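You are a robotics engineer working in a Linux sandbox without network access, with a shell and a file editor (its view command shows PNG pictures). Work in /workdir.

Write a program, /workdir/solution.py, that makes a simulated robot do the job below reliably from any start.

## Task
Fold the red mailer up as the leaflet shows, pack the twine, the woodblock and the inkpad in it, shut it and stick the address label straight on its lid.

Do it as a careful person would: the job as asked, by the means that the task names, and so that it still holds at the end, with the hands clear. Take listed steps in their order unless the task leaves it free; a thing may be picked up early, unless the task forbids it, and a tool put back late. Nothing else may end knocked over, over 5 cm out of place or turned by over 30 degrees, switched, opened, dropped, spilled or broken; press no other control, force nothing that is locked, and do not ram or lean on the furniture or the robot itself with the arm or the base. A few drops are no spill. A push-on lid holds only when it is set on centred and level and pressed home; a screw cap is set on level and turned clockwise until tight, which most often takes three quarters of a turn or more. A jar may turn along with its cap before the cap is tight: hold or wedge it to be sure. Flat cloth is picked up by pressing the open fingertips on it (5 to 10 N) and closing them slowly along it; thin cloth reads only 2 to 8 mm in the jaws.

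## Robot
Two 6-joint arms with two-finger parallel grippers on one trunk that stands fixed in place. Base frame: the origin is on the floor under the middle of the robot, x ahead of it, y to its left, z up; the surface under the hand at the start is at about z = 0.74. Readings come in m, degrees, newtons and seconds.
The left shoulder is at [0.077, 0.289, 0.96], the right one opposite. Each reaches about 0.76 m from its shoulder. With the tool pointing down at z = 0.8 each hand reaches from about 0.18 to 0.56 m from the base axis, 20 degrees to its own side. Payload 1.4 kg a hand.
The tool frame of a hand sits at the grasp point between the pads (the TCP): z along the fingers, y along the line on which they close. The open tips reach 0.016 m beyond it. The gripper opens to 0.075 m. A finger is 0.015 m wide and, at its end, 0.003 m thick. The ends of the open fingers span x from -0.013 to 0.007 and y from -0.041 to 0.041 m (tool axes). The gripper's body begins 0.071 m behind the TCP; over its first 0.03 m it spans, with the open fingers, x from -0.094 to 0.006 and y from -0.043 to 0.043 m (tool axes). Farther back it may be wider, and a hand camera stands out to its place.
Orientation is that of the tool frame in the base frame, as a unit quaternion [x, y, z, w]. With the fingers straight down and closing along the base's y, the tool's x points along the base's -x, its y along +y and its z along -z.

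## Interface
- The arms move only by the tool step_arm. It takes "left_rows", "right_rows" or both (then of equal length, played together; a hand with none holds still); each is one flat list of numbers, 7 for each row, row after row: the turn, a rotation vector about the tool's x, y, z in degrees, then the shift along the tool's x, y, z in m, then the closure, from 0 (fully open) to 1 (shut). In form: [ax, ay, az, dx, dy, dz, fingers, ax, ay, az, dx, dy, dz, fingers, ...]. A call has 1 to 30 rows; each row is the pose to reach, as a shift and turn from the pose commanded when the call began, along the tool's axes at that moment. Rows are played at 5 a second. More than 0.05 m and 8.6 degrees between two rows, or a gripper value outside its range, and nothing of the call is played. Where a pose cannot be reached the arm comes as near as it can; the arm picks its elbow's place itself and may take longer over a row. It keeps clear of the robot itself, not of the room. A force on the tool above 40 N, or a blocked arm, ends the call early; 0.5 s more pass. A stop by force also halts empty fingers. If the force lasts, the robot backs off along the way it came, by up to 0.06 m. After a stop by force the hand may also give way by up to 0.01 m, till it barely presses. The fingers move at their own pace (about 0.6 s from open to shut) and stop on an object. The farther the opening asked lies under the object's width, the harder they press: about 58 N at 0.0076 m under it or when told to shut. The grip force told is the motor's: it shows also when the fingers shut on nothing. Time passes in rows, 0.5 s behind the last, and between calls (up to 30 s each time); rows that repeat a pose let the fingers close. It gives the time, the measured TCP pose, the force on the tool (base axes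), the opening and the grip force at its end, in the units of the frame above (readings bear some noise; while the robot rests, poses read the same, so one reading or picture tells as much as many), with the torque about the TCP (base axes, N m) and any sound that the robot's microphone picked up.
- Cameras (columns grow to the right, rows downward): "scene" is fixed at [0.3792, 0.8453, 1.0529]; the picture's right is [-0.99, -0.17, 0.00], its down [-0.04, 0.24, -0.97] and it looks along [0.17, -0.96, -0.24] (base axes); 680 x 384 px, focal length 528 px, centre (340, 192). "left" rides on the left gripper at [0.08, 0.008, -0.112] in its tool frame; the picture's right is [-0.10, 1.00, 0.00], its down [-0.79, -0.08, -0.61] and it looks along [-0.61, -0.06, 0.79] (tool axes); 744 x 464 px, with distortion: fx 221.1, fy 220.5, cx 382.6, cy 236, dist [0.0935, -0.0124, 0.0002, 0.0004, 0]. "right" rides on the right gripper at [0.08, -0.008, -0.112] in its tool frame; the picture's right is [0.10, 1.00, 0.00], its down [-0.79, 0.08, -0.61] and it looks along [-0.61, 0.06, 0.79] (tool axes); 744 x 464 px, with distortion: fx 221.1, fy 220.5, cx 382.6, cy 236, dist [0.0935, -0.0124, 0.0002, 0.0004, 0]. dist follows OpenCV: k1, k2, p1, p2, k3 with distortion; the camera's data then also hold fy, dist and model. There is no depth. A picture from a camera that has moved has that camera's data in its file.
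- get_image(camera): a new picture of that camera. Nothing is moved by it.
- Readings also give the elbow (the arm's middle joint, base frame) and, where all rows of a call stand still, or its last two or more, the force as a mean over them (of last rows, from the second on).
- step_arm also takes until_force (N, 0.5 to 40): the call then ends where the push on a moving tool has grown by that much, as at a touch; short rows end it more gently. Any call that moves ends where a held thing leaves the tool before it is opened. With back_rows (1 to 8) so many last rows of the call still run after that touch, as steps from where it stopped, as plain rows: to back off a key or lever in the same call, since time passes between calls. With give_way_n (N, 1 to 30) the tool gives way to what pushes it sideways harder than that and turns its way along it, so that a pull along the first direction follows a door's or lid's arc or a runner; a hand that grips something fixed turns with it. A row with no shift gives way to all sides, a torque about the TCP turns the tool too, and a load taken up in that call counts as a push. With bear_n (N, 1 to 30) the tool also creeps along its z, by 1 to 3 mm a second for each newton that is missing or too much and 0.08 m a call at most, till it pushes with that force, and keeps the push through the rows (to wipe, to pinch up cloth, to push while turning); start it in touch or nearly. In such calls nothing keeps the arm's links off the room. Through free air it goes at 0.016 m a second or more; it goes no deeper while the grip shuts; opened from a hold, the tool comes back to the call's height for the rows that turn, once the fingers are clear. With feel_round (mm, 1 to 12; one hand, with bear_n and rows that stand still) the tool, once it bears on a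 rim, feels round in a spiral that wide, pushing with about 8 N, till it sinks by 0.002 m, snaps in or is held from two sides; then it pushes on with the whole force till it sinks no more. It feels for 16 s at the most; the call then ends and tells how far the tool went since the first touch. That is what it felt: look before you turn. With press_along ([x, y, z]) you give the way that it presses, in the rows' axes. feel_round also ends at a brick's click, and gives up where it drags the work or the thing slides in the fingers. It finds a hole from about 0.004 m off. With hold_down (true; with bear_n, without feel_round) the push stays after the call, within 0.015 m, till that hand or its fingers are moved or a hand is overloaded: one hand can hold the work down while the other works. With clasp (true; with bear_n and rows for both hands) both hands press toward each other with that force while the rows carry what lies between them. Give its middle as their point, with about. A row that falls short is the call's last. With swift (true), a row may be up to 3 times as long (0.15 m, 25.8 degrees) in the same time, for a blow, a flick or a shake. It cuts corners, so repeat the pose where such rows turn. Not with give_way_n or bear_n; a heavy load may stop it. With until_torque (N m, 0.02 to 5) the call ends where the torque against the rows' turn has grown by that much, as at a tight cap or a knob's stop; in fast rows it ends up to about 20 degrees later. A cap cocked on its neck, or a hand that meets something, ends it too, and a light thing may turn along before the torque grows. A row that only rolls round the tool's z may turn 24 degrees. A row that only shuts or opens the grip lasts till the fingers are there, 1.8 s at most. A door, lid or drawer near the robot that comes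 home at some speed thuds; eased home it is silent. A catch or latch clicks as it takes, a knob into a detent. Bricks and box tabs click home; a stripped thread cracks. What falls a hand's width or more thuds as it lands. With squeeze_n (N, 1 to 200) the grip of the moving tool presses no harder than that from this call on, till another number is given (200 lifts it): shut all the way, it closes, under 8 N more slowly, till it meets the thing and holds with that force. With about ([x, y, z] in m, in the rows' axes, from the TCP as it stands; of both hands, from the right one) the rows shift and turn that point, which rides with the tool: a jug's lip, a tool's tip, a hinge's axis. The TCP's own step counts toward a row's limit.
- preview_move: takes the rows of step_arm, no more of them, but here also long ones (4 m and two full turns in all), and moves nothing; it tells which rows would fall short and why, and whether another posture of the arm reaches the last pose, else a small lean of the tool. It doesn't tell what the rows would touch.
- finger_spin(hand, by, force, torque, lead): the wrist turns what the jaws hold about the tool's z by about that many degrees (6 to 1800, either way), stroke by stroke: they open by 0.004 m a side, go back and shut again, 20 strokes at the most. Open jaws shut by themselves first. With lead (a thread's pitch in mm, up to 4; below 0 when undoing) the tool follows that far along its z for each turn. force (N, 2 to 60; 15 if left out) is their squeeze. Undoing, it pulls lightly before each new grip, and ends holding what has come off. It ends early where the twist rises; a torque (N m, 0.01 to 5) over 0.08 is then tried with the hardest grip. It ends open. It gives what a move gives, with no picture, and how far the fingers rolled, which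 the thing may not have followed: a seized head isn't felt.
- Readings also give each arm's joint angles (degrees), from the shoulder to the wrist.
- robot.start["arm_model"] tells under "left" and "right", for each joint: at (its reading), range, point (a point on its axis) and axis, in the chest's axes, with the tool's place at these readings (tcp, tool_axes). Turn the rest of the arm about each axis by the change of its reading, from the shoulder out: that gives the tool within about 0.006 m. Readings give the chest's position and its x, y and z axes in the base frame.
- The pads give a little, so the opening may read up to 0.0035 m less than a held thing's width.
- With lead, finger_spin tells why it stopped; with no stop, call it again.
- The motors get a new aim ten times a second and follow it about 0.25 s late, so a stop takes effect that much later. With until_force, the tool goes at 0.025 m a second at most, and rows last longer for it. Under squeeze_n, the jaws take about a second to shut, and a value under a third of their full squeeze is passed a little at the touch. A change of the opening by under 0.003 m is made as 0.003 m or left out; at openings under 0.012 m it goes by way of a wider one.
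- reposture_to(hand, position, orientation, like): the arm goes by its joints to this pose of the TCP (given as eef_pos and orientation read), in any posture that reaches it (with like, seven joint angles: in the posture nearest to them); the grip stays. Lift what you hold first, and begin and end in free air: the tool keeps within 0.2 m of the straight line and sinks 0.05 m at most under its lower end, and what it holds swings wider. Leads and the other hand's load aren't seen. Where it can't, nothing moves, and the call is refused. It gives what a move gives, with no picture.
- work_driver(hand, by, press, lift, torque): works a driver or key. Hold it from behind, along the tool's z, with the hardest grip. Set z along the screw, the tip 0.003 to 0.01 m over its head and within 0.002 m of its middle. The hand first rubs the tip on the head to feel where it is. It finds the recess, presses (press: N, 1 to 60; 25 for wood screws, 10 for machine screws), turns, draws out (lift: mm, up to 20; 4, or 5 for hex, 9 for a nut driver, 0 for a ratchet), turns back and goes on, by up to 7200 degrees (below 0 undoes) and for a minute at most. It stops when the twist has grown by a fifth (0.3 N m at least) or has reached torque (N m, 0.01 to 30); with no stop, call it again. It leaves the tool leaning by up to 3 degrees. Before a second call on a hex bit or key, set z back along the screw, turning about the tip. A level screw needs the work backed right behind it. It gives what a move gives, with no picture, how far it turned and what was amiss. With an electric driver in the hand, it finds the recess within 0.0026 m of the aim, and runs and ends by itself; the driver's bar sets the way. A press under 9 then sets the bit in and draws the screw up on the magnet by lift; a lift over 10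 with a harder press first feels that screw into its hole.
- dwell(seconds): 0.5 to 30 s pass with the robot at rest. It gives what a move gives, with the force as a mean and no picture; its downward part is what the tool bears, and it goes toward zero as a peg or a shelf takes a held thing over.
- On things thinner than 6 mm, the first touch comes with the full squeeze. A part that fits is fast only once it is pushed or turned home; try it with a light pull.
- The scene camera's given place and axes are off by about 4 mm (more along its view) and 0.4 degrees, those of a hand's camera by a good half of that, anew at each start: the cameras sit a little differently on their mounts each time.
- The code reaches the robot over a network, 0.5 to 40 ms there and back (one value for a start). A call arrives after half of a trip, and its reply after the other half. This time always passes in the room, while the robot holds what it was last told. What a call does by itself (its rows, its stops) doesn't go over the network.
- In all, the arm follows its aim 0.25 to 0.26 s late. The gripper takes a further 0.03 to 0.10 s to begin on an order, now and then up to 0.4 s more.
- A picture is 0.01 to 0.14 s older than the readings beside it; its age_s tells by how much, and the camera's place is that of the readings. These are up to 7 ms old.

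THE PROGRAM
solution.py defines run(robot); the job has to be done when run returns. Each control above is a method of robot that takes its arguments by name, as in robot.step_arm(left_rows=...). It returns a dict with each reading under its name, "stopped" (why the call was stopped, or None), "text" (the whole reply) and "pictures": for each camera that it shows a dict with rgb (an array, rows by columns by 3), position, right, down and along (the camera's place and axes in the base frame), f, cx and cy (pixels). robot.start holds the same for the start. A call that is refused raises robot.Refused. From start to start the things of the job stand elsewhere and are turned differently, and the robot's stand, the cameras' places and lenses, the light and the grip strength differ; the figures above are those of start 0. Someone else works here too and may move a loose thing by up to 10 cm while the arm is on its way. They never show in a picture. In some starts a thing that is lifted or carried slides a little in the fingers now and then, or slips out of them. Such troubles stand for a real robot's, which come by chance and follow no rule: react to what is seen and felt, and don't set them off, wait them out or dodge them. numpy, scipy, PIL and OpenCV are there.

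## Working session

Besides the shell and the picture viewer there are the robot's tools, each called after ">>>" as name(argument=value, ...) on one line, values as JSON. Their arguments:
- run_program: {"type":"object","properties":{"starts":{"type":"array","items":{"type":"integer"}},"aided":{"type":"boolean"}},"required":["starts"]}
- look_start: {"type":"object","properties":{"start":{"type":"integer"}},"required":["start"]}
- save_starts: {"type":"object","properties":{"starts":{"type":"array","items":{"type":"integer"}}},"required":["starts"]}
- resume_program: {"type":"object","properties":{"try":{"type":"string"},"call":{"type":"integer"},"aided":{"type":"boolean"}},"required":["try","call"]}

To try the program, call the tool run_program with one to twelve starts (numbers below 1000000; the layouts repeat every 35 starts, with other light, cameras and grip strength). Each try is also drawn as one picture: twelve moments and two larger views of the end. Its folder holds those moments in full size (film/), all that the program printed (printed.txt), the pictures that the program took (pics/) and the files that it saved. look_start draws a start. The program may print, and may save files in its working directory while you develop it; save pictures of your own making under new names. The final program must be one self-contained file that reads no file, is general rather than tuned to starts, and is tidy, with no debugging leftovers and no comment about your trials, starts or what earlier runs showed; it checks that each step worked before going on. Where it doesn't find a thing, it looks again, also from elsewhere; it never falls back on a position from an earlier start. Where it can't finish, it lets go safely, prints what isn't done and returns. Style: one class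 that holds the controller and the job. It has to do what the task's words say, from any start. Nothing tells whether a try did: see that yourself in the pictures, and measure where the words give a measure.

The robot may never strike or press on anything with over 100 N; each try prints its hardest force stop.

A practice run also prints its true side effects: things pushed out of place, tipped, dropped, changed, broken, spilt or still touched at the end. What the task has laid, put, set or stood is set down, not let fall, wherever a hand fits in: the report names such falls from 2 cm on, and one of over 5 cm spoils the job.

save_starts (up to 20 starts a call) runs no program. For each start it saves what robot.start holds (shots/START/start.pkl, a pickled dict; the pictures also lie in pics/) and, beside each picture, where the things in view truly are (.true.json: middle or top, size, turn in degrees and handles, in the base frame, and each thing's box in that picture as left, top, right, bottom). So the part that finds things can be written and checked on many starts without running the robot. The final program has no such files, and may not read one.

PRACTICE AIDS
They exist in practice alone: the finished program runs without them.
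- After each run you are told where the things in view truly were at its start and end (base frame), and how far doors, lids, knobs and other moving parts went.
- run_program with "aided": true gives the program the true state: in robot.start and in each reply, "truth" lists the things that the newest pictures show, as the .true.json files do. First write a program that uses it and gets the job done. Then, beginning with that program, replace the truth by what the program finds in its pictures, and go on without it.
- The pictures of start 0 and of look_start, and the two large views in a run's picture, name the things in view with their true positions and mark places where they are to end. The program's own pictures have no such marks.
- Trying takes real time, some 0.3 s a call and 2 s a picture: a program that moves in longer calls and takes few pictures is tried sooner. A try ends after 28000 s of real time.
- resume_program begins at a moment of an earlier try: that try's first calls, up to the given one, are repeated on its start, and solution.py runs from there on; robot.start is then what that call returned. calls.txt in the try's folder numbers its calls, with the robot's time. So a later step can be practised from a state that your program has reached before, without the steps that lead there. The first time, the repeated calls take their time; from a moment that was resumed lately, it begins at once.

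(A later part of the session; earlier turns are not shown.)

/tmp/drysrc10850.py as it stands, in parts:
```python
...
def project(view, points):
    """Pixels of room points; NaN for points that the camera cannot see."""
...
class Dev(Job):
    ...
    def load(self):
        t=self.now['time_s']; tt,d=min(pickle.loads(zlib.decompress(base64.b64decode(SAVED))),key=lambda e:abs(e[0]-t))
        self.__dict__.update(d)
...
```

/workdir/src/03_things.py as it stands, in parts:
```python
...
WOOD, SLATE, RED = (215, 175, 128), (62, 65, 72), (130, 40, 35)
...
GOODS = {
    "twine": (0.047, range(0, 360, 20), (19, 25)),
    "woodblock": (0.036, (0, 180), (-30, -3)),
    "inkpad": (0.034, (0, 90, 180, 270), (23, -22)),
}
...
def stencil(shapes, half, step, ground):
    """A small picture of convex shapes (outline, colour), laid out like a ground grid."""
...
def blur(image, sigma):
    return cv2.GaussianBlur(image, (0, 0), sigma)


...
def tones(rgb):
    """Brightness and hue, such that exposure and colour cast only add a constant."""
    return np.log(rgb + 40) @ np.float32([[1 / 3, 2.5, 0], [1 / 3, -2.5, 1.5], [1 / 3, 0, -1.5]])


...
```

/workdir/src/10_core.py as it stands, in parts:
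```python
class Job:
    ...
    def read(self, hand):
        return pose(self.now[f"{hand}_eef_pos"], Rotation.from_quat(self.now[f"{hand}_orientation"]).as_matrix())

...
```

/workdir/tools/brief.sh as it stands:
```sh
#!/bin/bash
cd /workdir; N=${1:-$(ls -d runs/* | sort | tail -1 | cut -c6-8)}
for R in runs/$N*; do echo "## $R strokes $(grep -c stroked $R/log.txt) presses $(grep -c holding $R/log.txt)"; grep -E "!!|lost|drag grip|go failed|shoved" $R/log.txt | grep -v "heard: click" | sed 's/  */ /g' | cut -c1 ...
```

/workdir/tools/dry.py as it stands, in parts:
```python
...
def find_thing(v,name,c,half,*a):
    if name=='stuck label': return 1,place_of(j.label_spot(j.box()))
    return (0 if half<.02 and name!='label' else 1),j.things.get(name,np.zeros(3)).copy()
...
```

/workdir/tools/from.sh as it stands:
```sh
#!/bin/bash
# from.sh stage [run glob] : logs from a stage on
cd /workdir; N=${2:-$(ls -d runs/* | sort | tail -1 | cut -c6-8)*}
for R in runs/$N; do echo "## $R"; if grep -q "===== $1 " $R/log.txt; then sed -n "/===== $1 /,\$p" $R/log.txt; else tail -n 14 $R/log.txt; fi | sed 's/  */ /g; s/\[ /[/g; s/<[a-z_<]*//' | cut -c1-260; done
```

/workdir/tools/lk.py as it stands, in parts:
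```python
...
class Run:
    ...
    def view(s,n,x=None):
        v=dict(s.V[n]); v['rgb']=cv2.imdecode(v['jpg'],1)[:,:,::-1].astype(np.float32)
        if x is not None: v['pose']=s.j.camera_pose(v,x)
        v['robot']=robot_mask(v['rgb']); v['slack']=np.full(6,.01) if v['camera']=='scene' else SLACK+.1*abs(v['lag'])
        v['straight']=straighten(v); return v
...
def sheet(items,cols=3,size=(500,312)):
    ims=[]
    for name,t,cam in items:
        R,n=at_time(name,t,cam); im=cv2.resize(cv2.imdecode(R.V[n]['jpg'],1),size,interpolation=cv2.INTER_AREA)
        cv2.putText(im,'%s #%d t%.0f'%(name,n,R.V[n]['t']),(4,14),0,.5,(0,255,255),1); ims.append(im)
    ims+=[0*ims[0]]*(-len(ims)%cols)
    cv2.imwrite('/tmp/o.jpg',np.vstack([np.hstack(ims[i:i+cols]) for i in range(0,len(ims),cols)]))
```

```bash
cd /workdir; bash tools/brief.sh 085 | cut -c1-250 | sed 's/END real.*rel/rel/'; bash tools/from.sh 7 085_start114 | cut -c1-200; cat src/25_goods.py src/20_survey.py
```

```text
## runs/085_start105 strokes 2 presses 2
 !![459] left hand out of reach, : row 1 (row 1: the arm would meet the other arm; short by 0.005 m and 0.0 degrees) lift<seat<fol
[789] rel twi [31 12 12] 178 t0 woo [-22 28 12] -133 t0 ink [20 -23 12] 179 t0 add [17 -1 59] 0 t2

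## runs/085_start106 strokes 2 presses 2
[800] rel twi [20 26 12] 117 t0 woo [-32 -6 12] -90 t0 ink [21 -30 12] -179 t0 add [19 2 59] -1 t2

## runs/085_start107 strokes 4 presses 2
[546] drag grip: |l [-189 205 15] F[-0 1 1] g20.4/0
[568] drag grip: |l [-189 235 16] F[0 -1 2] g21.2/4
[585] drag grip: |l [-189 251 5] F[0 1 -0] g60.0/50
[602] drag grip: |l [-192 172 14] F[0 1 3] g20.4/2
[619] drag grip: |l [-199 109 5] F[-0 -3 -0] g36.0/51
[897] rel twi [18 28 12] -160 t0 woo [-31 1 12] -90 t0 ink [22 -24 12] -2 t0 add [18 2 59] 0 t2

## runs/085_start110 strokes 2 presses 2
[802] rel twi [60 51 12] -9 t0 woo [4 49 12] -112 t0 ink [25 -50 12] 133 t0 add [18 2 59] -1 t2

## runs/085_start111 strokes 2 presses 2
[708] shoved [2 26 -8] [-15.8, 9.1, 7.5]
[788] shoved [-2 30 -21] [7.0, -5.6, -0.6]
[803] rel twi [20 27 12] 31 t0 woo [-31 -8 12] 90 t0 ink [25 -20 12] -1 t0 add [19 3 59] 1 t3

## runs/085_start113 strokes 3 presses 2
[571] drag grip: |l [-234 294 6] F[-1 11 1] g45.2/51
[844] rel twi [-3 -26 12] -162 t0 woo [-60 -25 12] -122 t0 ink [-28 -73 12] 57 t0 add [18 3 59] 0 t2

## runs/085_start114 strokes 2 presses 2
[536] drag grip: |l [-174 132 5] F[1 -2 1] g60.0/59
[608] EXC Trouble('the woodblock is not to be seen') ['<lambda>: *[(f"pack the {name}", lambda name=name: self.pack(name)) fo', 'pack: self.locate(name)', 'locate: raise Trouble(f"the {name} is not to be seen")']
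[608] rel twi [19 23 12] 2 t0 woo [-185 2 9] 160 t0 ink [-255 54 9] 39 t0 add [452 75 75] -29 t0

## runs/085_start117 strokes 2 presses 2
[848] rel twi [17 26 12] 88 t0 woo [-34 -1 12] 86 t0 ink [17 -25 12] -4 t0 add [15 2 59] 0 t2

## runs/085_start118 strokes 2 presses 2
[132] lost: |l [-227 162 51] F[-0 -9 -0] g74.9/0
[806] rel twi [19 22 12] 32 t0 woo [-31 -3 12] 90 t0 ink [21 -32 12] 90 t0 add [21 1 59] 0 t2

## runs/085_start119 strokes 2 presses 2
[789] rel twi [19 28 12] 171 t0 woo [-30 -2 12] -89 t0 ink [7 -38 12] -129 t0 add [13 -3 59] 0 t2

## runs/085_start120 strokes 3 presses 2
[101] drag grip: |l [-341 3 15] F[0 2 3] g21.3/6
[117] drag grip: |l [-330 16 4] F[0 -0 0] g35.1/58
[830] rel twi [-4 -33 12] 27 t0 woo [-57 -29 12] 64 t0 ink [-25 -76 12] 150 t0 add [19 -2 59] 0 t2

## runs/085_start138 strokes 0 presses 0
 !![161] heard: thud lift<slide<lay_ready<c
 !![169] heard: thud slide<lay_ready<chain<
 !![320] left hand out of reach, : row 13 (row 13: the arm would meet the other arm; short by 0.003 m and 1.0 degrees) grip_card<g
[320] go failed 0.025
 !![321] left hand out of reach, : row 1 (row 1: the arm would meet the other arm; short by 0.013 m and 4.0 degrees) grip_card<gri
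[321] go failed 0.055
 !![322] left hand out of reach, : row 1 (row 1: the arm would meet the other arm; short by 0.014 m and 4.0 degrees) grip_card<gri
[322] go failed 0.035
 !![323] left hand out of reach, : row 1 (row 1: the arm would meet the other arm; short by 0.014 m and 4.0 degrees) grip_card<gri
[323] go failed 0.01
[323] EXC Trouble('there is no free way for the left hand') ['grip_front: self.grip_card(hand, where, 0.034, 0.052)', 'grip_card: self.go(hand, where() @ pose([0, 0, -back]), gap)', 'go: raise Trouble(f"there is no free way for the {hand} hand")']
[323] rel twi [82 332 -731] 76 t0 woo [-261 115 -591] 50 t0 ink [-140 120 9] 122 t0 add [-277 -464 75] -137 t0

## runs/085_start114
[473] ===== 7 pack the twine real 862
[482] seen twine 0.87 [725 185] err [-8 -3] 0 z749 tilt0
[482] pack twine ease 0.006 0 45
[487] seen twine 0.85 [727 183] err [-6 -5] 0 z749 tilt0
[487] REACH left [11 81 25 28 97 7] -0.38527633971136943 pick_up
[490] gripped: |box [445 16 -100 0] |l [-215 260 5] F[0 -5 2] g45.6/57
[490] REACH left [11 81 24 29 97 7] -1.7595777074946461 pick_up
[491] lifted: |l [-215 258 36] F[1 9 -2] g45.6/56
[509] down: |l [20 30 7] F[0 1 3] g45.6/57
[514] seen twine 0.93 [464 -8] err [-2 -1] 0 z752 tilt0
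[514] pack twine ease 0.010 340 45
[517] ===== 8 pack the woodblock real 936
[522] seen woodblock 0.71 [599 170] err [-5 -2] 0 z749 tilt0
[523] seen woodblock 0.70 [599 171] err [-5 -1] 0 z749 tilt0
[523] pack woodblock ease -0.008 0 26
[526] seen woodblock 0.73 [599 168] err [-5 -4] -1 z749 tilt0
[526] aside woodblock [475 195] room 0.053 ease -0.009 0 26 -60
[526] drag woodblock 0 0.023
[532] seen woodblock 0.72 [597 172] err [-7 -0] 0 z749 tilt0
[536] drag grip: |l [-174 132 5] F[1 -2 1] g60.0/59
[536] tip [4 -9 7] [21 -75 -63] [96 28 0]
[544] seen woodblock 0.56 [519 188] err [-6 -4] -1 z749 tilt0
[544] seen woodblock 0.32 [366 351] err [-159 159] 44 z749 tilt0
[547] seen woodblock 0.78 [462 -11] err [-63 -203] 79 z749 tilt0
[547] seen woodblock 0.43 [470 -119] err [-55 -311] -47 z749 tilt0
[553] seen woodblock 0.45 [412 -128] err [-113 -320] 39 z749 tilt0
[557] seen woodblock 0.60 [519 189] err [-6 -3] 2 z749 tilt0
[559] seen woodblock 0.60 [519 188] err [-6 -4] 0 z749 tilt0
[559] aside woodblock [475 195] room 0.053 ease 0.017 0 6 60
[562] seen woodblock 0.55 [519 189] err [-6 -3] 0 z749 tilt0
[565] gripped: |l [-185 45 3] F[1 -3 1] g35.0/59
[566] lifted: |l [-184 46 37] F[0 -1 -1] g35.0/59
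[574] down: |l [-183 1 3] F[-1 -1 4] g35.0/59
[578] seen woodblock 0.47 [474 195] err [-7 -3] -1 z749 tilt0
[580] seen woodblock 0.52 [474 194] err [-7 -4] -2 z749 tilt0
[582] seen woodblock 0.78 [462 -10] err [-19 -208] 85 z749 tilt0
[582] seen woodblock 0.37 [509 134] err [28 -64] 31 z749 tilt0
[585] seen woodblock 0.53 [474 195] err [-7 -3] -1 z749 tilt0
[586] seen woodblock 0.46 [474 194] err [-7 -4] -2 z749 tilt0
[589] seen woodblock 0.47 [201 235] err [-280 37] 70 z749 tilt0
[589] seen woodblock 0.40 [358 262] err [-123 64] 31 z749 tilt0
[594] seen woodblock 0.42 [557 371] err [76 173] 15 z749 tilt0
[594] seen woodblock 0.30 [564 326] err [83 128] -53 z749 tilt0
[599] seen woodblock 0.52 [363 -98] err [-118 -296] -60 z749 tilt0
[601] seen woodblock 0.39 [372 -88] err [-108 -286] -66 z749 tilt0
[605] seen woodblock 0.44 [475 -132] err [-6 -330] 30 z749 tilt0
[608] seen woodblock 0.44 [413 -131] err [-68 -329] 26 z749 tilt0
[608] EXC Trouble('the woodblock is not to be seen') ['>: *[(f"pack the {name}", lambda name=name: self.pack(name)) fo', 'pack: self.locate(name)', 'locate: raise Trouble(f"the {name} is not to be see
[608] END real 1085: front 90 back 89 lid -15 Louter 90 Ltop 84 Linner 95 Rfe 90 Router 90 Rtop 83 Rinner 96 
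 rel twi [19 23 12] 2 t0 woo [-185 2 9] 160 t0 ink [-255 54 9] 39 t0 add [452 75 75] -29 t0

    # ------------------------------------------------------------------ handling the goods

    def hold(self, place, turn, lean):
        """The fingertip pose that holds one of the goods at a place."""
        return placed(place, self.level(place) + 0.01) @ pose(R=hand_axes(turn, lean)) @ pose([0.002, 0, 0.005])

    def best_hold(self, name, place, lean, turns, spare):
        """The room that the best way to hold a thing at a place leaves, and its turn."""
        gap, tips = GOODS[name][0] + spare, [self.hold(place, turn, lean) for turn in turns]
        room = np.minimum(self.ease(LEFT, tips, gap, (name, "table", *self.flat_panels())),
                          self.ease(LEFT, [raised(tip, 0.04) for tip in tips], gap, (name, "table")))
        return room.max(), turns[room.argmax()]

    def best_transfer(self, name, goal, headings):
        """The room that the best way to take a thing to a place leaves, with its turn, lean and last heading."""
        ways = []
        for lean in (20, 14, 26, 6, 34, -5, 45, 52):
            first, turn = self.best_hold(name, self.things[name], lean, GOODS[name][1], self.spare(name))
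            last, heading = self.best_hold(name, goal, lean, headings, 0.007)
            ways.append((min(first, 0.012) + min(last, 0.012) - 0.005 * (lean > 40), first, turn, lean, heading))
        return max(ways, key=lambda way: way[0])[1:]

    def spare(self, name):
        """How much wider than a thing the fingers open to pick it up."""
        return 0.012 if self.in_mailer(self.things[name]) else 0.026

    def last_look(self, name):
        """Correct a thing's place by a picture from just above it. Returns whether it still lies there."""
        if self.in_mailer(self.things[name]):
            return True
        likeness, place = self.spot(self.view(LEFT), name, self.things[name], 0.03)
        change = wrap(place[2] - self.things[name][2], GOODS[name][1][1]) * (name != "twine")
        if likeness < 0.5 or abs(change) > 25 or norm((place - self.things[name])[:2]) > 0.014:
            return False
        self.things[name] = np.array([*place[:2], self.things[name][2] + change])
        return True

    def drag(self, name, toward):
        """Close the fingers anyhow on a thing that cannot be gripped squarely, and slide it toward a spot."""
        place, gap = self.things[name].copy(), min(GOODS[name][0] + 1.5 * self.spare(name), OPEN)
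        way = np.array([*(toward[:2] - place[:2]), 0])
        shift = pose(way * min(1, 0.08 / norm(way)))
        out, ways = unit(place[:2] - arm_base(LEFT)[:2]), []
        for short in (0, 0.006, 0.012, 0.018):
            tips = [pose([*place[:2] - short * out + 0.00017 * lean * cos_sin(place[2] + turn),
                          self.level(place) + 0.006 + 0.0005 * abs(tilt)], hand_axes(place[2] + turn, lean, tilt))
                    for turn in range(0, 360, 15) for lean in (-15, 5, 20, 35, 44, 51, 56) for tilt in (-15, 0, 15)]
            ease = np.min([self.ease(LEFT, [T @ tip for tip in tips], gap, (name, "table", *self.flat_panels()))
                           for T in (pose(), pose(0.025 * UP), shift)], axis=0)
            ways += [(min(room, 0.015) - 0.5 * (tip[2, 3] + short) - 0.005 * tip[2, 2], tip) for room, tip in zip(ease, tips)]
            self.note('drag', name, short, '%.3f' % ease.max())  # dev
            if ease.max() > 0.015:
                break
        tip = max(ways, key=lambda way: way[0])[1]
        self.go(LEFT, raised(tip, 0.025), gap)
        self.last_look(name)
        tip = pose([*(self.things[name] - place)[:2], 0]) @ tip
        self.move(LEFT, raised(tip, 0.025), raised(tip, 0.004), speed=0.1)
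        self.settle(LEFT, tip)
        self.fingers(LEFT, 0.02)
        self.say('drag grip', hands=[LEFT])  # dev
        self.note('   tip', 1000 * (self.tip(LEFT)[:3, 3] - [*self.things[name][:2], TABLE]), 100 * tip[:3, 2], 100 * tip[:3, 1])  # dev
        self.move(LEFT, shift @ raised(self.aim(LEFT), 0.003), speed=0.08)
        self.move(LEFT, (None, gap), None, raised(self.aim(LEFT), 0.05), speed=0.12)
        self.things[name][:2] += shift[:2, 3]

    def pick_up(self, name, turn, lean):
        """Grip a thing, after a last look from just above it, and lift it. Returns whether it is in the hand."""
        width = GOODS[name][0]
        self.go(LEFT, raised(self.hold(self.things[name], turn, lean), 0.05), width + self.spare(name))
        if not self.last_look(name):
            return False
        tip = self.hold(self.things[name], turn, lean)
        if not self.move(LEFT, raised(tip, 0.025), raised(tip, 0.004), speed=0.1):
            return False
        self.settle(LEFT, tip)
        self.fingers(LEFT, width - 0.011)
        self.say('gripped', hands=[LEFT])  # dev
        self.move(LEFT, raised(tip, 0.035), speed=0.1, carrying=True)
        self.say('lifted', hands=[LEFT])  # dev
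        return self.holds(name)

    def holds(self, name):
        return abs(self.now["left_finger_gap"] - GOODS[name][0]) < 0.008 and self.now["left_grip_force"] > 8

    def put_down(self, name, tip):
        """Lower a thing to a pose and let go of it. Returns whether it was held all the way."""
        for height in (0.024, 0.008):
            if self.move(LEFT, self.ahead(LEFT, raised(tip, height)), speed=0.08, carrying=True) and height > 0.02:
                self.settle(LEFT, raised(tip, height))
        self.move(LEFT, self.ahead(LEFT, raised(tip, -0.002)), speed=0.04)
        held = self.holds(name)
        self.say('down', hands=[LEFT])  # dev
        self.move(LEFT, (None, GOODS[name][0] + 0.007), None, raised(self.aim(LEFT), 0.06), speed=0.12)
        return held

    def transfer(self, name, turn, lean, goal):
        """Take a thing to a new place. goal: gives the fingertips' pose there from the present estimate."""
        height = 0.07 if self.seated and not self.in_mailer(self.things[name]) else 0.035
        held = self.pick_up(name, turn, lean)
        if held:
            way = self.route(LEFT, raised(goal(), height), GOODS[name][0], but=[name], load=(-0.012, 0.028))
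            held = self.move(LEFT, *way, speed=0.2, carrying=True) or self.holds(name)
        if held:
            if self.seated:
                self.recheck(mm=2)
            self.move(LEFT, raised(goal(), height), carrying=True)
            held = self.put_down(name, goal())
        else:
            self.say('lost', hands=[LEFT])  # dev
            self.let_go(LEFT, GOODS[name][0] + 0.012, 0.02)
        self.things[name][:2] = self.tip(LEFT)[:2, 3]
        return held

    def set_aside(self, name, room):
        """Move a thing to a handy spot. room: for each map cell, how far it is from where the thing must not be."""
        for other in GOODS:
            if other != name:
                room = np.minimum(room, norm(MAP[..., :2] - self.things[other][:2], axis=-1) - 0.035)
        reach = norm(MAP - arm_base(LEFT) * [1, 1, 0] - TABLE * UP, axis=-1)
        safe = np.min([self.map["edge"] - 0.03, self.map["low"] - 0.08, MAP[..., 0] - 0.26, MAP[..., 1] + 0.16, 0.66 - reach], 0)
        room = np.where(safe > 0, room, -1)
        for _ in range(7):
            self.locate(name)
            merit = room.clip(None, 0.052) - 0.03 * norm(MAP[..., :2] - self.things[name][:2], axis=-1)
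            spot = MAP[np.unravel_index((merit - 0.15 * (np.abs(reach - 0.38) - 0.1).clip(0)).argmax(), merit.shape)]
            goal = (*spot[:2], 0)
            ease, turn, lean, heading = self.best_transfer(name, goal, range(-90, 91, 30))
            self.note('aside', name, spot[:2] * 1000, 'room %.3f ease %.3f' % (map_value(room, spot), ease), turn, lean, heading)  # dev
            if ease < 0.004:
                self.drag(name, np.array([0.4, 0.22]))
            elif self.transfer(name, turn, lean, lambda: self.hold(goal, heading, lean)):
                self.things[name][2] = heading - turn
                return
        raise Trouble(f"the {name} could not be moved")

    def pack(self, name):
        def slot():
            return place_of(self.box() @ pose(np.divide([*GOODS[name][2], 0], 1000)))

        self.park(RIGHT)
        set_down = False
        for attempt in range(8):
            self.locate(name)
            self.recheck()
            ease, turn, lean, _ = self.best_transfer(name, slot(), [90])
            self.note('pack', name, 'ease %.3f' % ease, turn, lean)  # dev
            clear_of_flaps = self.in_mailer(self.things[name], np.array([0.072, 0.055]) - GOODS[name][0] / 2)
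            if clear_of_flaps and (set_down or ease < 0 or attempt > 4):
                return
            set_down = False
            if ease > (0 if self.in_mailer(self.things[name]) else 0.004):
                set_down = self.transfer(name, turn, lean, lambda: self.hold(slot(), 90, lean))
            elif self.in_mailer(self.things[name]):
                self.drag(name, slot())
            else:
                beside = apply(inv(self.box()), MAP)
                self.set_aside(name, np.maximum(np.abs(beside[..., 0]) - 0.13, -beside[..., 1] - 0.1))
        raise Trouble(f"the {name} could not be packed")

    # ------------------------------------------------------------------ finding things

    def watch(self, hand, spot, distance=0.15):
        """Take a picture of a spot with a hand's camera, from where the mailer does not hide it."""
        tips = [pose(spot, hand_axes(heading, lean)) @ pose([-0.02, 0, -distance])
                for heading in range(-150, 151, 30) for lean in (-15, 0, 20, 40, 55)]
        frames, now = panel_frames(self.box(), self.angles()), inv(self.tip(hand))
        eyes = [apply(tip, camera_mount(hand)[:3, 3] - TIP) for tip in tips]
        patch = ground_grid(spot, 0.025, 0.025, spot[2])
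        cost = [0.00004 * norm(turn_of(now @ tip)) - 0.02 * unit(eye - spot)[2]
                + 0.05 * (first_hit(frames, eye, patch)[1] < 0.9).mean() for tip, eye in zip(tips, eyes)]
        self.go(hand, tips[np.argmax(self.ease(hand, tips, OPEN).clip(None, 0.02) * 3 - cost)], OPEN)
        return self.view(hand)

    def flat_panels(self):
        return [name for name in PANELS if all(abs(self.angles()[crease]) < 3 for crease in lineage(name))]

    def level(self, place):
        """The height of what a thing at a place lies on."""
        local = apply(inv(self.box()), [*place[:2], TABLE])
        return TABLE + CARD * any(beyond_outline(PANELS[name][3], local) < 0 for name in self.flat_panels())

    def in_mailer(self, place, half=(0.088, 0.057)):
        local = apply(inv(self.box()), [*place[:2], TABLE])
        return bool(self.seated) and (np.abs(local[:2]) < half).all()

    def spot(self, view, name, centre, half):
        """A thing's likeness and place in a picture. Finds off the table, or of another thing, are passed over."""
        view, ground = dict(view, rgb=view["rgb"].copy()), (self.level(centre), self.in_mailer(centre))
        for _ in GOODS:
            likeness, place = find_thing(view, name, np.array(centre), half, *ground)
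            self.seen(name, likeness, place)  # dev
            rivals = [1 if self.in_mailer(place) and norm((self.things[other] - place)[:2]) < 0.012
                      else find_thing(view, other, place, 0.012, *ground)[0] for other in GOODS if other != name]
            if map_value(self.map["edge"], place) > -0.06 and likeness > max(rivals):
                return likeness, place
            patch = project(view, apply(placed(place, TABLE + 0.02), np.c_[oval(54, 54), np.zeros(18)]))
            paint(view["rgb"], np.nan_to_num(patch), RED)
        return 0.0, place

    def locate(self, name):
        """Look for a thing where it was last seen, and then all over its side of the table."""
        hand, z = LEFT if name in GOODS else RIGHT, TABLE + THINGS[name][0]
        spots = [(0.45, -0.38), (0.28, -0.5), (0.6, -0.4), (0.12, -0.62)]
        if name in GOODS:
            spots = [self.box()[:2, 3], (0.45, 0.2), (0.3, 0.15), (0.62, 0.2), (0.3, -0.05), (0.58, 0.0)]
        for spot in [self.things[name][:2], *spots]:
            last = self.things[name]
            for distance, half in ((0.16, 0.17), (0.12, 0.06)):
                try:
                    likeness, place = self.spot(self.watch(hand, [*spot, z], distance), name, spot, half)
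                except Trouble:
                    break
                if likeness < 0.42:
                    break
                expected = half < 0.1 and norm((place - last)[:2]) < 0.03
                if norm(place[:2] - spot) < 0.04 and likeness > (0.58 if expected else 0.72):
                    self.things[name] = place
                    return
                spot, last = place[:2], place if likeness > 0.72 else last
        raise Trouble(f"the {name} is not to be seen")

    def survey(self):
        """Find the blank, gauge both arms against its outline, and map the table with what lies on it."""
        views = [self.view(camera, picture) for camera, picture in self.robot.start["pictures"].items()]
        self.box_moved(15, 5, (0.42, 0, 0))
        self.park(*HANDS)
        views += [self.view(camera) for camera in (*HANDS, "scene")]
        share, place = find_blank(views[-3:])
        if share < 0.4:
            views = [self.watch(hand, [0.42, 0.1 * SIDE[hand], TABLE], 0.22) for hand in HANDS]
            share, place = find_blank(views)
        if share < 0.4:
            raise Trouble("the flat mailer is not to be seen")
        self.box_moved(15, 5, place)
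        self.fit(views[-3:], 32)
        middle = np.array([0.385, np.clip(place[1], -0.08, 0.06), TABLE])
        for hand in HANDS:
            for x, y, z, heading, lean, tilt in GAUGING:
                side = SIDE[hand]
                self.move(hand, pose(middle + [x, side * y, z], hand_axes(side * heading, lean, side * tilt)), None)
                views.append(self.view(hand))
                self.fit(views[-1:], 20)
            self.park(hand)
        self.say('gauged')  # dev
        for view in views:
            view["pose"] = self.camera_pose(view, self.x)
        for name, centre in (*((name, (0.47, 0.15)) for name in GOODS), ("label", (0.38, -0.42))):
            finds = [find_thing(view, name, np.array(centre), 0.33) for view in views[:6]
                     if view["camera"] != (RIGHT if name in GOODS else LEFT)]
            support = [sum(max(likeness - 0.5, 0) for likeness, other in finds if np.hypot(*(other - place)[:2]) < 0.025)
                       for _, place in finds]
            self.things[name] = finds[np.argmax(support)][1]
            self.seen(name, max(support), self.things[name])  # dev
            if max(support) < 0.55:
                self.locate(name)
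        feeder = feeder_block(self.things["label"])[0]
        known = (blank_gap(self.box(), MAP) < 0.02) | (norm(MAP - feeder[:3, 3], axis=-1) < 0.15)
        for name in GOODS:
            known |= norm(MAP[..., :2] - self.things[name][:2], axis=-1) < 0.05
        self.map = map_table(views, np.array([self.box()[:2, 3], *(self.things[name][:2] for name in GOODS)]), known)
        self.show_map(views)  # dev
```

```bash
cd /workdir && cat > /tmp/a.py <<'E'
exec(open('tools/lk.py').read())
sheet([('085_start114',t,'left') for t in (522,544,557,578,580,582)],cols=2,size=(744,464))
E
python3 /tmp/a.py; sed -n '1,60p;118,185p' src/03_things.py
```

```text
def oblong(width, depth, y=0.0):
    return (np.array([(-1, -1), (1, -1), (1, 1), (-1, 1)]) * [width / 2, depth / 2] + [0, y]) / 1000


def oval(width, depth, turn=0.0):
    return cos_sin(np.arange(0, 360, 20)).T * [width, depth] / 2000 @ rot("z", turn)[:2, :2].T


# What the things look like: height, colour around them, colour of their sides, and the shapes on top.
WOOD, SLATE, RED = (215, 175, 128), (62, 65, 72), (130, 40, 35)
LABEL = [(oblong(60, 80), (242, 242, 242)), (oblong(42, 14, -25), (150, 150, 150))]
THINGS = {
    "twine": (0.018, WOOD, (140, 95, 25), [(oval(47, 47), (245, 230, 215)), (oval(8.5, 8.5), (70, 65, 60))]),
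    "woodblock": (0.018, WOOD, (115, 82, 50), [(oblong(50, 36), (250, 222, 170)), (oval(40, 10, 22), (135, 148, 100))]),
    "inkpad": (0.018, WOOD, (50, 70, 55), [(oblong(33, 33), (75, 135, 105))]),
    "label": (FEEDER, SLATE, SLATE, [(oblong(80, 70, 40), SLATE), *LABEL]),
    "stuck label": (0.0, WOOD, WOOD, LABEL),
}

# The goods: width between the fingers, turns at which they can be gripped, slot in the mailer (mm).
GOODS = {
    "twine": (0.047, range(0, 360, 20), (19, 25)),
    "woodblock": (0.036, (0, 180), (-30, -3)),
    "inkpad": (0.034, (0, 90, 180, 270), (23, -22)),
}


def placed(place, z=TABLE):
    """The level frame at a place (x, y, yaw)."""
    return pose([place[0], place[1], z], rot("z", place[2]))


def place_of(T):
    return np.array([*T[:2, 3], np.degrees(np.arctan2(T[1, 0], T[0, 0]))])


def feeder_block(label):
    """The frame and half sizes of a block around the feeder that holds the label at a place."""
    return placed(label, TABLE + FEEDER / 2) @ pose([0, 0.031, 0]), np.array([0.06, 0.072, FEEDER / 2])


def ground_grid(centre, half, step, z):
    """Points of a level square; columns run along x and rows along y."""
    run = np.arange(-round(half / step), round(half / step) + 1) * step
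    x, y = np.meshgrid(centre[0] + run, centre[1] + run)
    return np.stack([x, y, np.full_like(x, z)], -1)


def paint(image, corners, colour):
    cv2.fillConvexPoly(image, cv2.convexHull((np.clip(corners, -3e4, 3e4) * 16).astype(np.int32)), colour, 8, 4)


def stencil(shapes, half, step, ground):
    """A small picture of convex shapes (outline, colour), laid out like a ground grid."""
    size = 2 * round(half / step) + 1
    image = np.full((4 * size, 4 * size, len(ground)), ground, np.float32)
    for outline, colour in shapes:
        paint(image, outline / step * 4 + 2 * size - 0.5, colour)
    return cv2.resize(image, (size, size), interpolation=cv2.INTER_AREA)


def card_to_wood(rgb):
    """A picture with the card in the table's colour, so that a thing looks the same on either."""
    return np.where(is_card(rgb)[..., None], (rgb[..., :1] * np.float32(WOOD) / 165).clip(0, 255), rgb)


def tones(rgb):
    """Brightness and hue, such that exposure and colour cast only add a constant."""
    return np.log(rgb + 40) @ np.float32([[1 / 3, 2.5, 0], [1 / 3, -2.5, 1.5], [1 / 3, 0, -1.5]])


def match_thing(view, name, centre, half, step, yaws, level, boxed):
    """The best likeness (up to 1) of a thing in a picture within a square, and its place."""
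    height, around, side, shapes = THINGS[name]
    eye, outline = view["pose"][:3, 3], shapes[0][0]
    foot = (eye[:2] - centre[:2]) * height / (eye[2] - level)
    rim = 0.01
    size = norm(outline, axis=1).max() + rim
    grid = ground_grid(centre, half + size, step, level + height)
    rgb = sample(view["rgb"], project(view, grid))
    rgb, around = (rgb, RED) if boxed else (card_to_wood(rgb), around)
    seen = tones(blur(rgb, 0.0015 / step))
    best = -1.0, None
    for yaw in yaws:
        top = [(shape @ rot("z", yaw)[:2, :2].T, colour) for shape, colour in shapes]
        body = np.r_[top[0][0], top[0][0] + foot]
        cover = stencil([(body, 1)], size, step, (0,))
        light = 1 - 0.6 * (name in GOODS) * blur(cover, 0.006 / step) * (1 - cover)
        model = tones(blur(stencil([(body, side)] + top, size, step, around) * light[..., None], 0.0015 / step))
        mask = cv2.dilate(stencil([(shape, 1) for shape, _ in top], size, step, (0,)).round(), disc(rim / step))
        mean, square = (cv2.filter2D(image, -1, mask / mask.sum()) for image in (seen, (seen ** 2).sum(-1)))
        model = (model - model[mask > 0].mean(0)) * mask[..., None]
        shared = sum(cv2.filter2D(seen[..., k], -1, model[..., k] / mask.sum()) for k in range(3))
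        edge = slice(len(mask) // 2, -(len(mask) // 2))
        likeness = (2 * shared / (square - (mean ** 2).sum(-1) + (model ** 2).sum() / mask.sum()))[edge, edge]
        spot = np.unravel_index(likeness.argmax(), likeness.shape)
        if likeness[spot] > best[0]:
            best = float(likeness[spot]), np.array([*grid[edge, edge][spot][:2], yaw])
    return best


def find_thing(view, name, centre, half, level=TABLE, boxed=False):
    """Search a picture for a thing, coarsely and then finely. Gives the likeness and the place."""
    yaws, step = {"twine": ([0], 0.003), "woodblock": (range(0, 180, 20), 0.0025),
                  "inkpad": (range(0, 90, 15), 0.003)}.get(name, (range(0, 360, 15), 0.006))
    _, place = match_thing(view, name, centre, half, step, yaws, level, boxed)
    for turns, half, step in (((-12, -8, -4, 0, 4, 8, 12), 2 * step, step / 2), ((-2, -1, 0, 1, 2), step, step / 4)):
        turns = place[2] + np.array(turns if len(yaws) > 1 else yaws)
        likeness, place = match_thing(view, name, place, half, step, turns, level, boxed)
    return likeness, place


def find_blank(views):
    """The flat blank's place, and the share of its area that speaks for it."""
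    step, reach = 0.006, 0.31
    grid = ground_grid((0.45, 0.0), 0.6, step, TABLE + CARD)
    evidence = np.mean([card_evidence(sample(view["rgb"], project(view, grid))) for view in views], 0)
    best = -1.0, None
    for yaw in range(-180, 180, 5):
        turn = rot("z", yaw)[:2, :2]
        card = stencil([(panel[3] @ turn.T, 1) for panel in PANELS.values()], reach, step, (0,))
        share = cv2.filter2D(evidence, -1, (2 * card - cv2.dilate(card, disc(5))) / card.sum(), borderType=0)
        spot = np.unravel_index(share.argmax(), share.shape)
        if share[spot] > best[0]:
            best = float(share[spot]), np.array([*grid[spot][:2], yaw])
    return best
```

View /tmp/o.jpg

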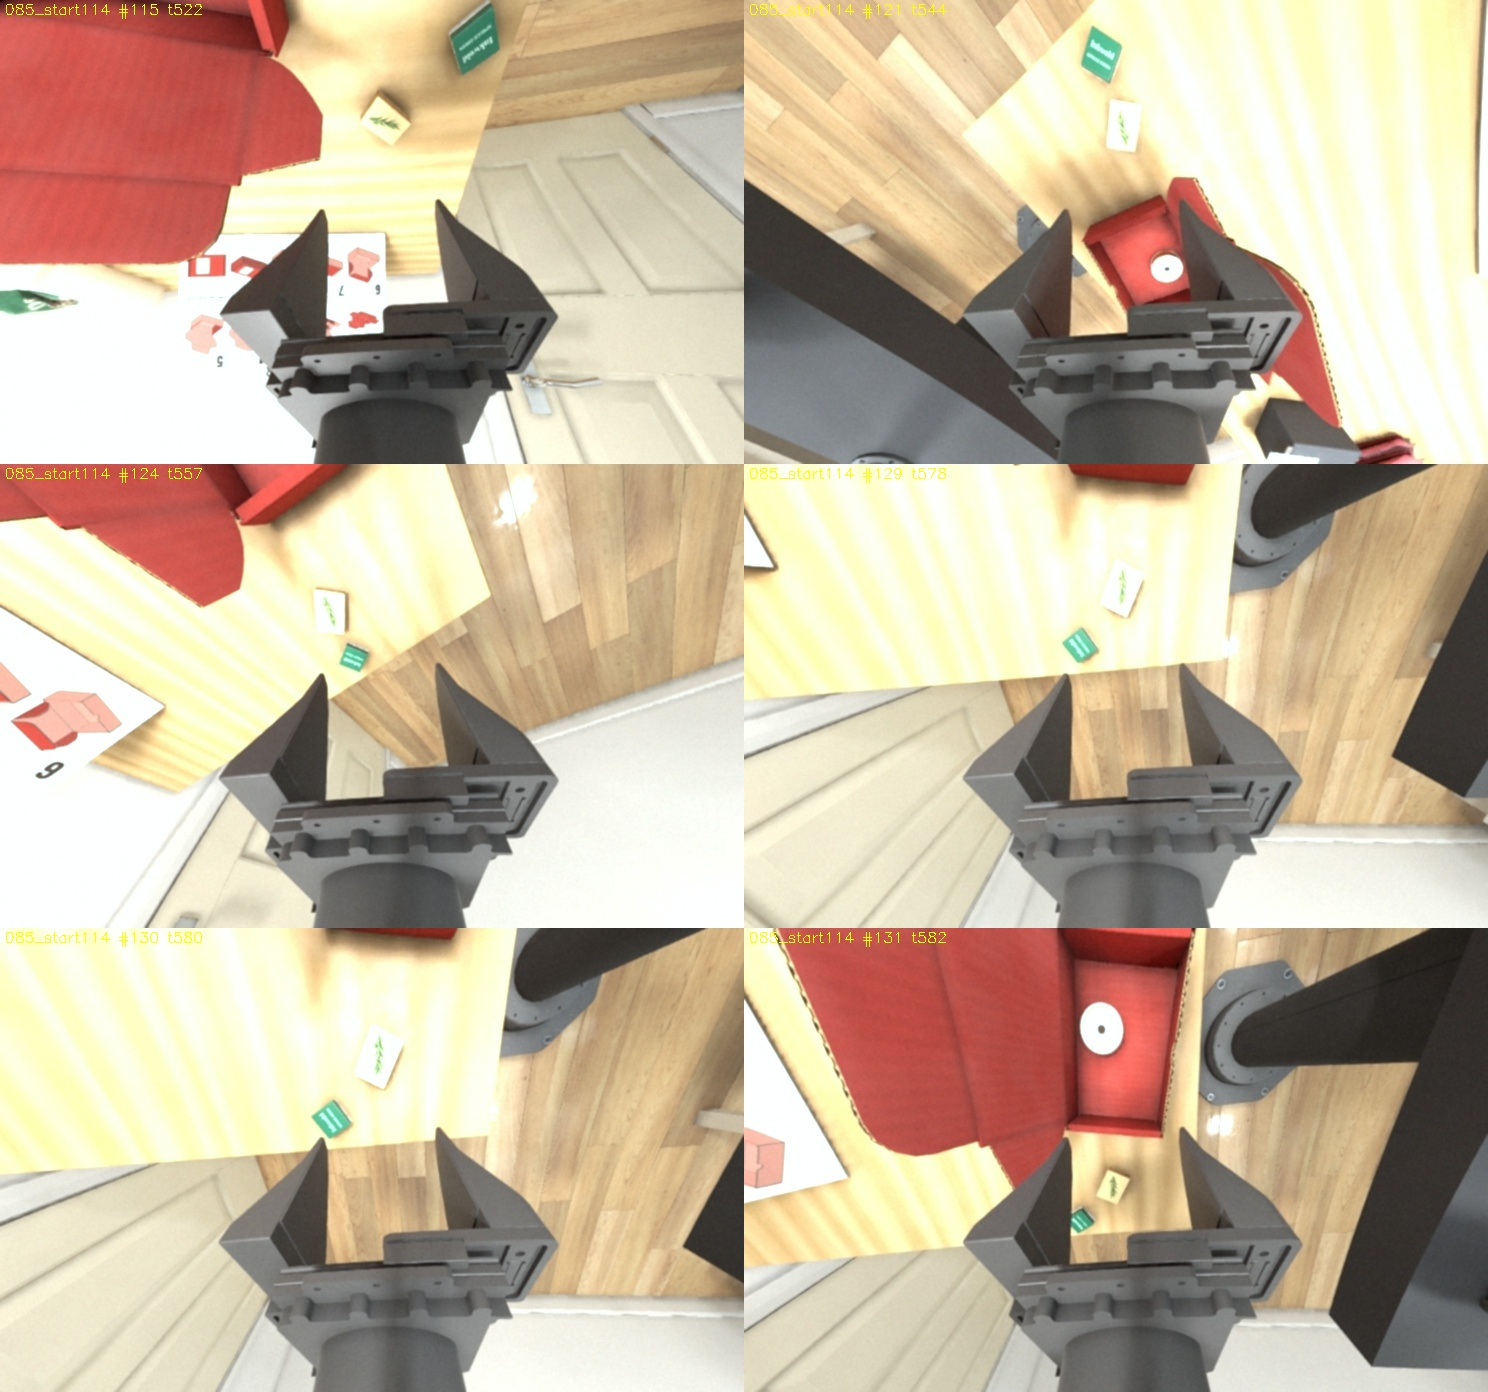

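```bash
cd /workdir && cat > tools/goods_eval.py <<'E'
"""likeness of goods at their true places in saved views, and the best false find"""
exec(open('/workdir/tools/lk.py').read())
out={}
for d in sorted(glob.glob('/workdir/runs/'+sys.argv[1])):
    R=Run(os.path.basename(d))
    for n,v in R.V.items():
        if v['camera']!='left': continue
        for name in GOODS:
            t=v['T'].get(name); m=v['T'].get('red mailer')
            if not t or t['centre'][2]>0.7535: continue
            c=np.array(t['centre']); u=project(v,c[None])[0]; dist=norm(c-v['pose'][:3,3])
            if not(300<u[0]<460 and 60<u[1]<200 and dist<0.33): continue
            boxed=bool(t['centre'][2]>0.751 and m and norm(c[:2]-m['centre'][:2])<0.08 and v['t']>400)
            w=R.view(n); w['pose']=v['pose']
            like,p=find_thing(w,name,c,0.03,t['centre'][2]-0.009,boxed)
            l2,p2=find_thing(w,name,c+[0.1,0.1,0],0.06) if not boxed else (0,p)
            if min(norm(p2[:2]-v['T'][o]['centre'][:2]) for o in GOODS if o in v['T'])<0.05: l2=0
            out[d[-12:],n,name]=(like,1000*norm(p[:2]-c[:2]),boxed,l2)
pickle.dump(out,open(sys.argv[2],'wb'))
for name in GOODS:
    for b in (False,True):
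        a=np.array([(e[0],e[1],e[3]) for k,e in out.items() if k[2]==name and e[2]==b])
        print(name,b,len(a),'like',100*np.percentile(a[:,0],[0,3,10,25,50,90]),'err',np.percentile(a[:,1],[50,90,100]),'false',100*np.percentile(a[:,2],[50,90,100]))
print(*['%s #%d %s %.2f %.0f %d'%(*k,*e[:3]) for k,e in sorted(out.items(),key=lambda e:e[1][0])[:16]],sep='\n')
E
time python3 tools/goods_eval.py '08[2-5]*' /tmp/g0.pkl
```

```text
twine False 168 like [67 80 82 85 88 92] err [4 9 17] false [15 31 39]
twine True 417 like [15 17 19 42 86 91] err [5 35 49] false [0 0 0]
woodblock False 224 like [29 51 63 72 79 91] err [5 10 19] false [28 46 63]
woodblock True 290 like [12 13 18 26 78 93] err [6 42 53] false [0 0 0]
inkpad False 205 like [50 64 77 87 91 94] err [5 10 28] false [14 25 32]
inkpad True 218 like [1 10 16 20 70 89] err [8 53 55] false [0 0 0]
/082_start42 #135 inkpad 0.01 17 1
085_start107 #160 inkpad 0.01 40 1
/082_start42 #137 inkpad 0.03 41 1
/082_start37 #149 inkpad 0.08 54 1
/083_start54 #151 inkpad 0.08 44 1
/082_start37 #147 inkpad 0.08 54 1
085_start107 #162 inkpad 0.09 55 1
/082_start37 #145 inkpad 0.12 44 1
/083_start63 #143 woodblock 0.12 15 1
/083_start54 #151 woodblock 0.12 34 1
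/082_start38 #154 woodblock 0.12 38 1
/082_start55 #167 woodblock 0.13 35 1
085_start107 #162 woodblock 0.13 32 1
/082_start38 #152 woodblock 0.13 35 1
/082_start39 #138 woodblock 0.13 32 1
/083_start65 #147 woodblock 0.13 33 1
real	3m33.004s
user	3m31.562s
sys	0m1.575s
```

```bash
cd /workdir && python3 - <<'E'
s=open('tools/goods_eval.py').read()
s=s.replace("if v['camera']!='left': continue","if v['camera']!='left' or any(n in l['n'] for l in R.L.values()) or n<23 or n>max(R.V)-12: continue")
open('tools/goods_eval.py','w').write(s)
E
(python3 tools/goods_eval.py '08[2-5]*' /tmp/g0.pkl > /tmp/g0.txt &) ; sleep 8
python3 - <<'E'
import sys; sys.path.insert(0,'tools'); from ed import *
sub('03_things',('''    best = -1.0, None
    for yaw in yaws:
''','''    exposure = max(1, np.median(rgb[..., 2]) / around[2]) if around == WOOD else 1
    best, white = (-1.0, None), view["rgb"][::4, ::4].max((0, 1)).clip(220)
    for yaw in yaws:
'''),('''        light = 1 - 0.6 * (name in GOODS) * blur(cover, 0.006 / step) * (1 - cover)
        model = tones(blur(stencil([(body, side)] + top, size, step, around) * light[..., None], 0.0015 / step))
''','''        light = exposure * (1 - 0.6 * (name in GOODS) * blur(cover, 0.006 / step) * (1 - cover))
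        model = stencil([(body, side)] + top, size, step, around) * light[..., None]
        model = tones(blur(np.minimum(model, white), 0.0015 / step))
'''))
E
python3 tools/goods_eval.py '08[2-5]*' /tmp/g1.pkl; sleep 5; cat /tmp/g0.txt
```

```text
twine False 118 like [66 78 82 85 87 92] err [4 8 17] false [16 30 37]
twine True 98 like [80 82 85 87 88 93] err [4 7 11] false [0 0 0]
woodblock False 163 like [30 56 62 70 78 91] err [5 10 14] false [25 44 64]
woodblock True 69 like [74 76 78 81 87 94] err [4 7 12] false [0 0 0]
inkpad False 147 like [49 68 77 85 90 94] err [5 9 28] false [14 25 32]
inkpad True 40 like [61 64 66 70 72 83] err [4 7 13] false [0 0 0]
085_start117 #59 woodblock 0.30 10 0
085_start106 #29 inkpad 0.49 2 0
085_start117 #53 woodblock 0.51 8 0
/082_start37 #26 woodblock 0.51 5 0
085_start118 #25 inkpad 0.52 12 0
085_start120 #113 woodblock 0.52 1 0
085_start107 #125 woodblock 0.55 5 0
085_start107 #121 woodblock 0.56 5 0
085_start113 #139 inkpad 0.57 28 0
085_start119 #116 woodblock 0.58 5 0
/083_start77 #104 woodblock 0.59 6 0
085_start119 #28 woodblock 0.59 5 0
/083_start69 #35 woodblock 0.60 4 0
/082_start55 #30 woodblock 0.60 6 0
/083_start62 #26 woodblock 0.60 3 0
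085_start105 #137 inkpad 0.61 7 1
twine False 118 like [67 79 83 85 87 92] err [4 8 17] false [16 31 39]
twine True 98 like [81 82 85 87 88 93] err [4 7 11] false [0 0 0]
woodblock False 163 like [30 53 62 71 78 90] err [5 10 14] false [27 45 63]
woodblock True 69 like [74 76 79 82 88 94] err [4 7 12] false [0 0 0]
inkpad False 147 like [50 69 77 85 90 94] err [5 9 28] false [14 25 32]
inkpad True 40 like [61 64 66 70 72 83] err [4 7 13] false [0 0 0]
085_start117 #59 woodblock 0.30 10 0
085_start114 #129 woodblock 0.46 8 0
085_start106 #29 inkpad 0.50 2 0
085_start117 #53 woodblock 0.51 8 0
/082_start37 #26 woodblock 0.51 5 0
085_start114 #130 woodblock 0.52 9 0
085_start120 #113 woodblock 0.53 1 0
085_start114 #121 woodblock 0.53 8 0
085_start118 #25 inkpad 0.53 12 0
085_start114 #126 woodblock 0.55 6 0
085_start107 #125 woodblock 0.55 5 0
085_start114 #124 woodblock 0.56 7 0
085_start107 #121 woodblock 0.56 5 0
085_start114 #125 woodblock 0.56 8 0
085_start113 #139 inkpad 0.57 28 0
085_start105 #137 inkpad 0.61 7 1
```

```bash
cd /workdir && grep -n "exposure" src/03_things.py && cat > /tmp/a.py <<'E'
exec(open('tools/lk.py').read())
g0=pickle.load(open('/tmp/g0.pkl','rb')); g1=pickle.load(open('/tmp/g1.pkl','rb'))
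print([(k[1],round(g0[k][0],2),round(g1[k][0],2)) for k in g1 if '114' in k[0] and k[2]=='woodblock'])
ims=[]
for k,e in sorted(g1.items(),key=lambda e:e[1][0])[:20]:
    R=Run(k[0].strip('/')); v=R.V[k[1]]; u=project(v,np.array([v['T'][k[2]]['centre']]))[0].astype(int)
    im=cv2.resize(cv2.imdecode(v['jpg'],1)[u[1]-60:u[1]+60,u[0]-60:u[0]+60],(260,260),interpolation=cv2.INTER_CUBIC)
    cv2.putText(im,'%s #%d %.2f'%(k[0][-6:],k[1],e[0]),(4,14),0,.5,(255,0,0),1); ims.append(im)
cv2.imwrite('/tmp/o.jpg',np.vstack([np.hstack(ims[i:i+5]) for i in range(0,20,5)]))
E
python3 /tmp/a.py
```

```text
126:    """Brightness and hue, such that exposure and colour cast only add a constant."""
141:    exposure = max(1, np.median(rgb[..., 2]) / around[2]) if around == WOOD else 1
147:        light = exposure * (1 - 0.6 * (name in GOODS) * blur(cover, 0.006 / step) * (1 - cover))
[(115, 0.76, 0.78), (116, 0.75, 0.75), (119, 0.77, 0.79), (120, 0.74, 0.86), (121, 0.53, 0.72), (124, 0.56, 0.75), (125, 0.56, 0.81), (126, 0.55, 0.62), (129, 0.46, 0.8), (130, 0.52, 0.8)]
```

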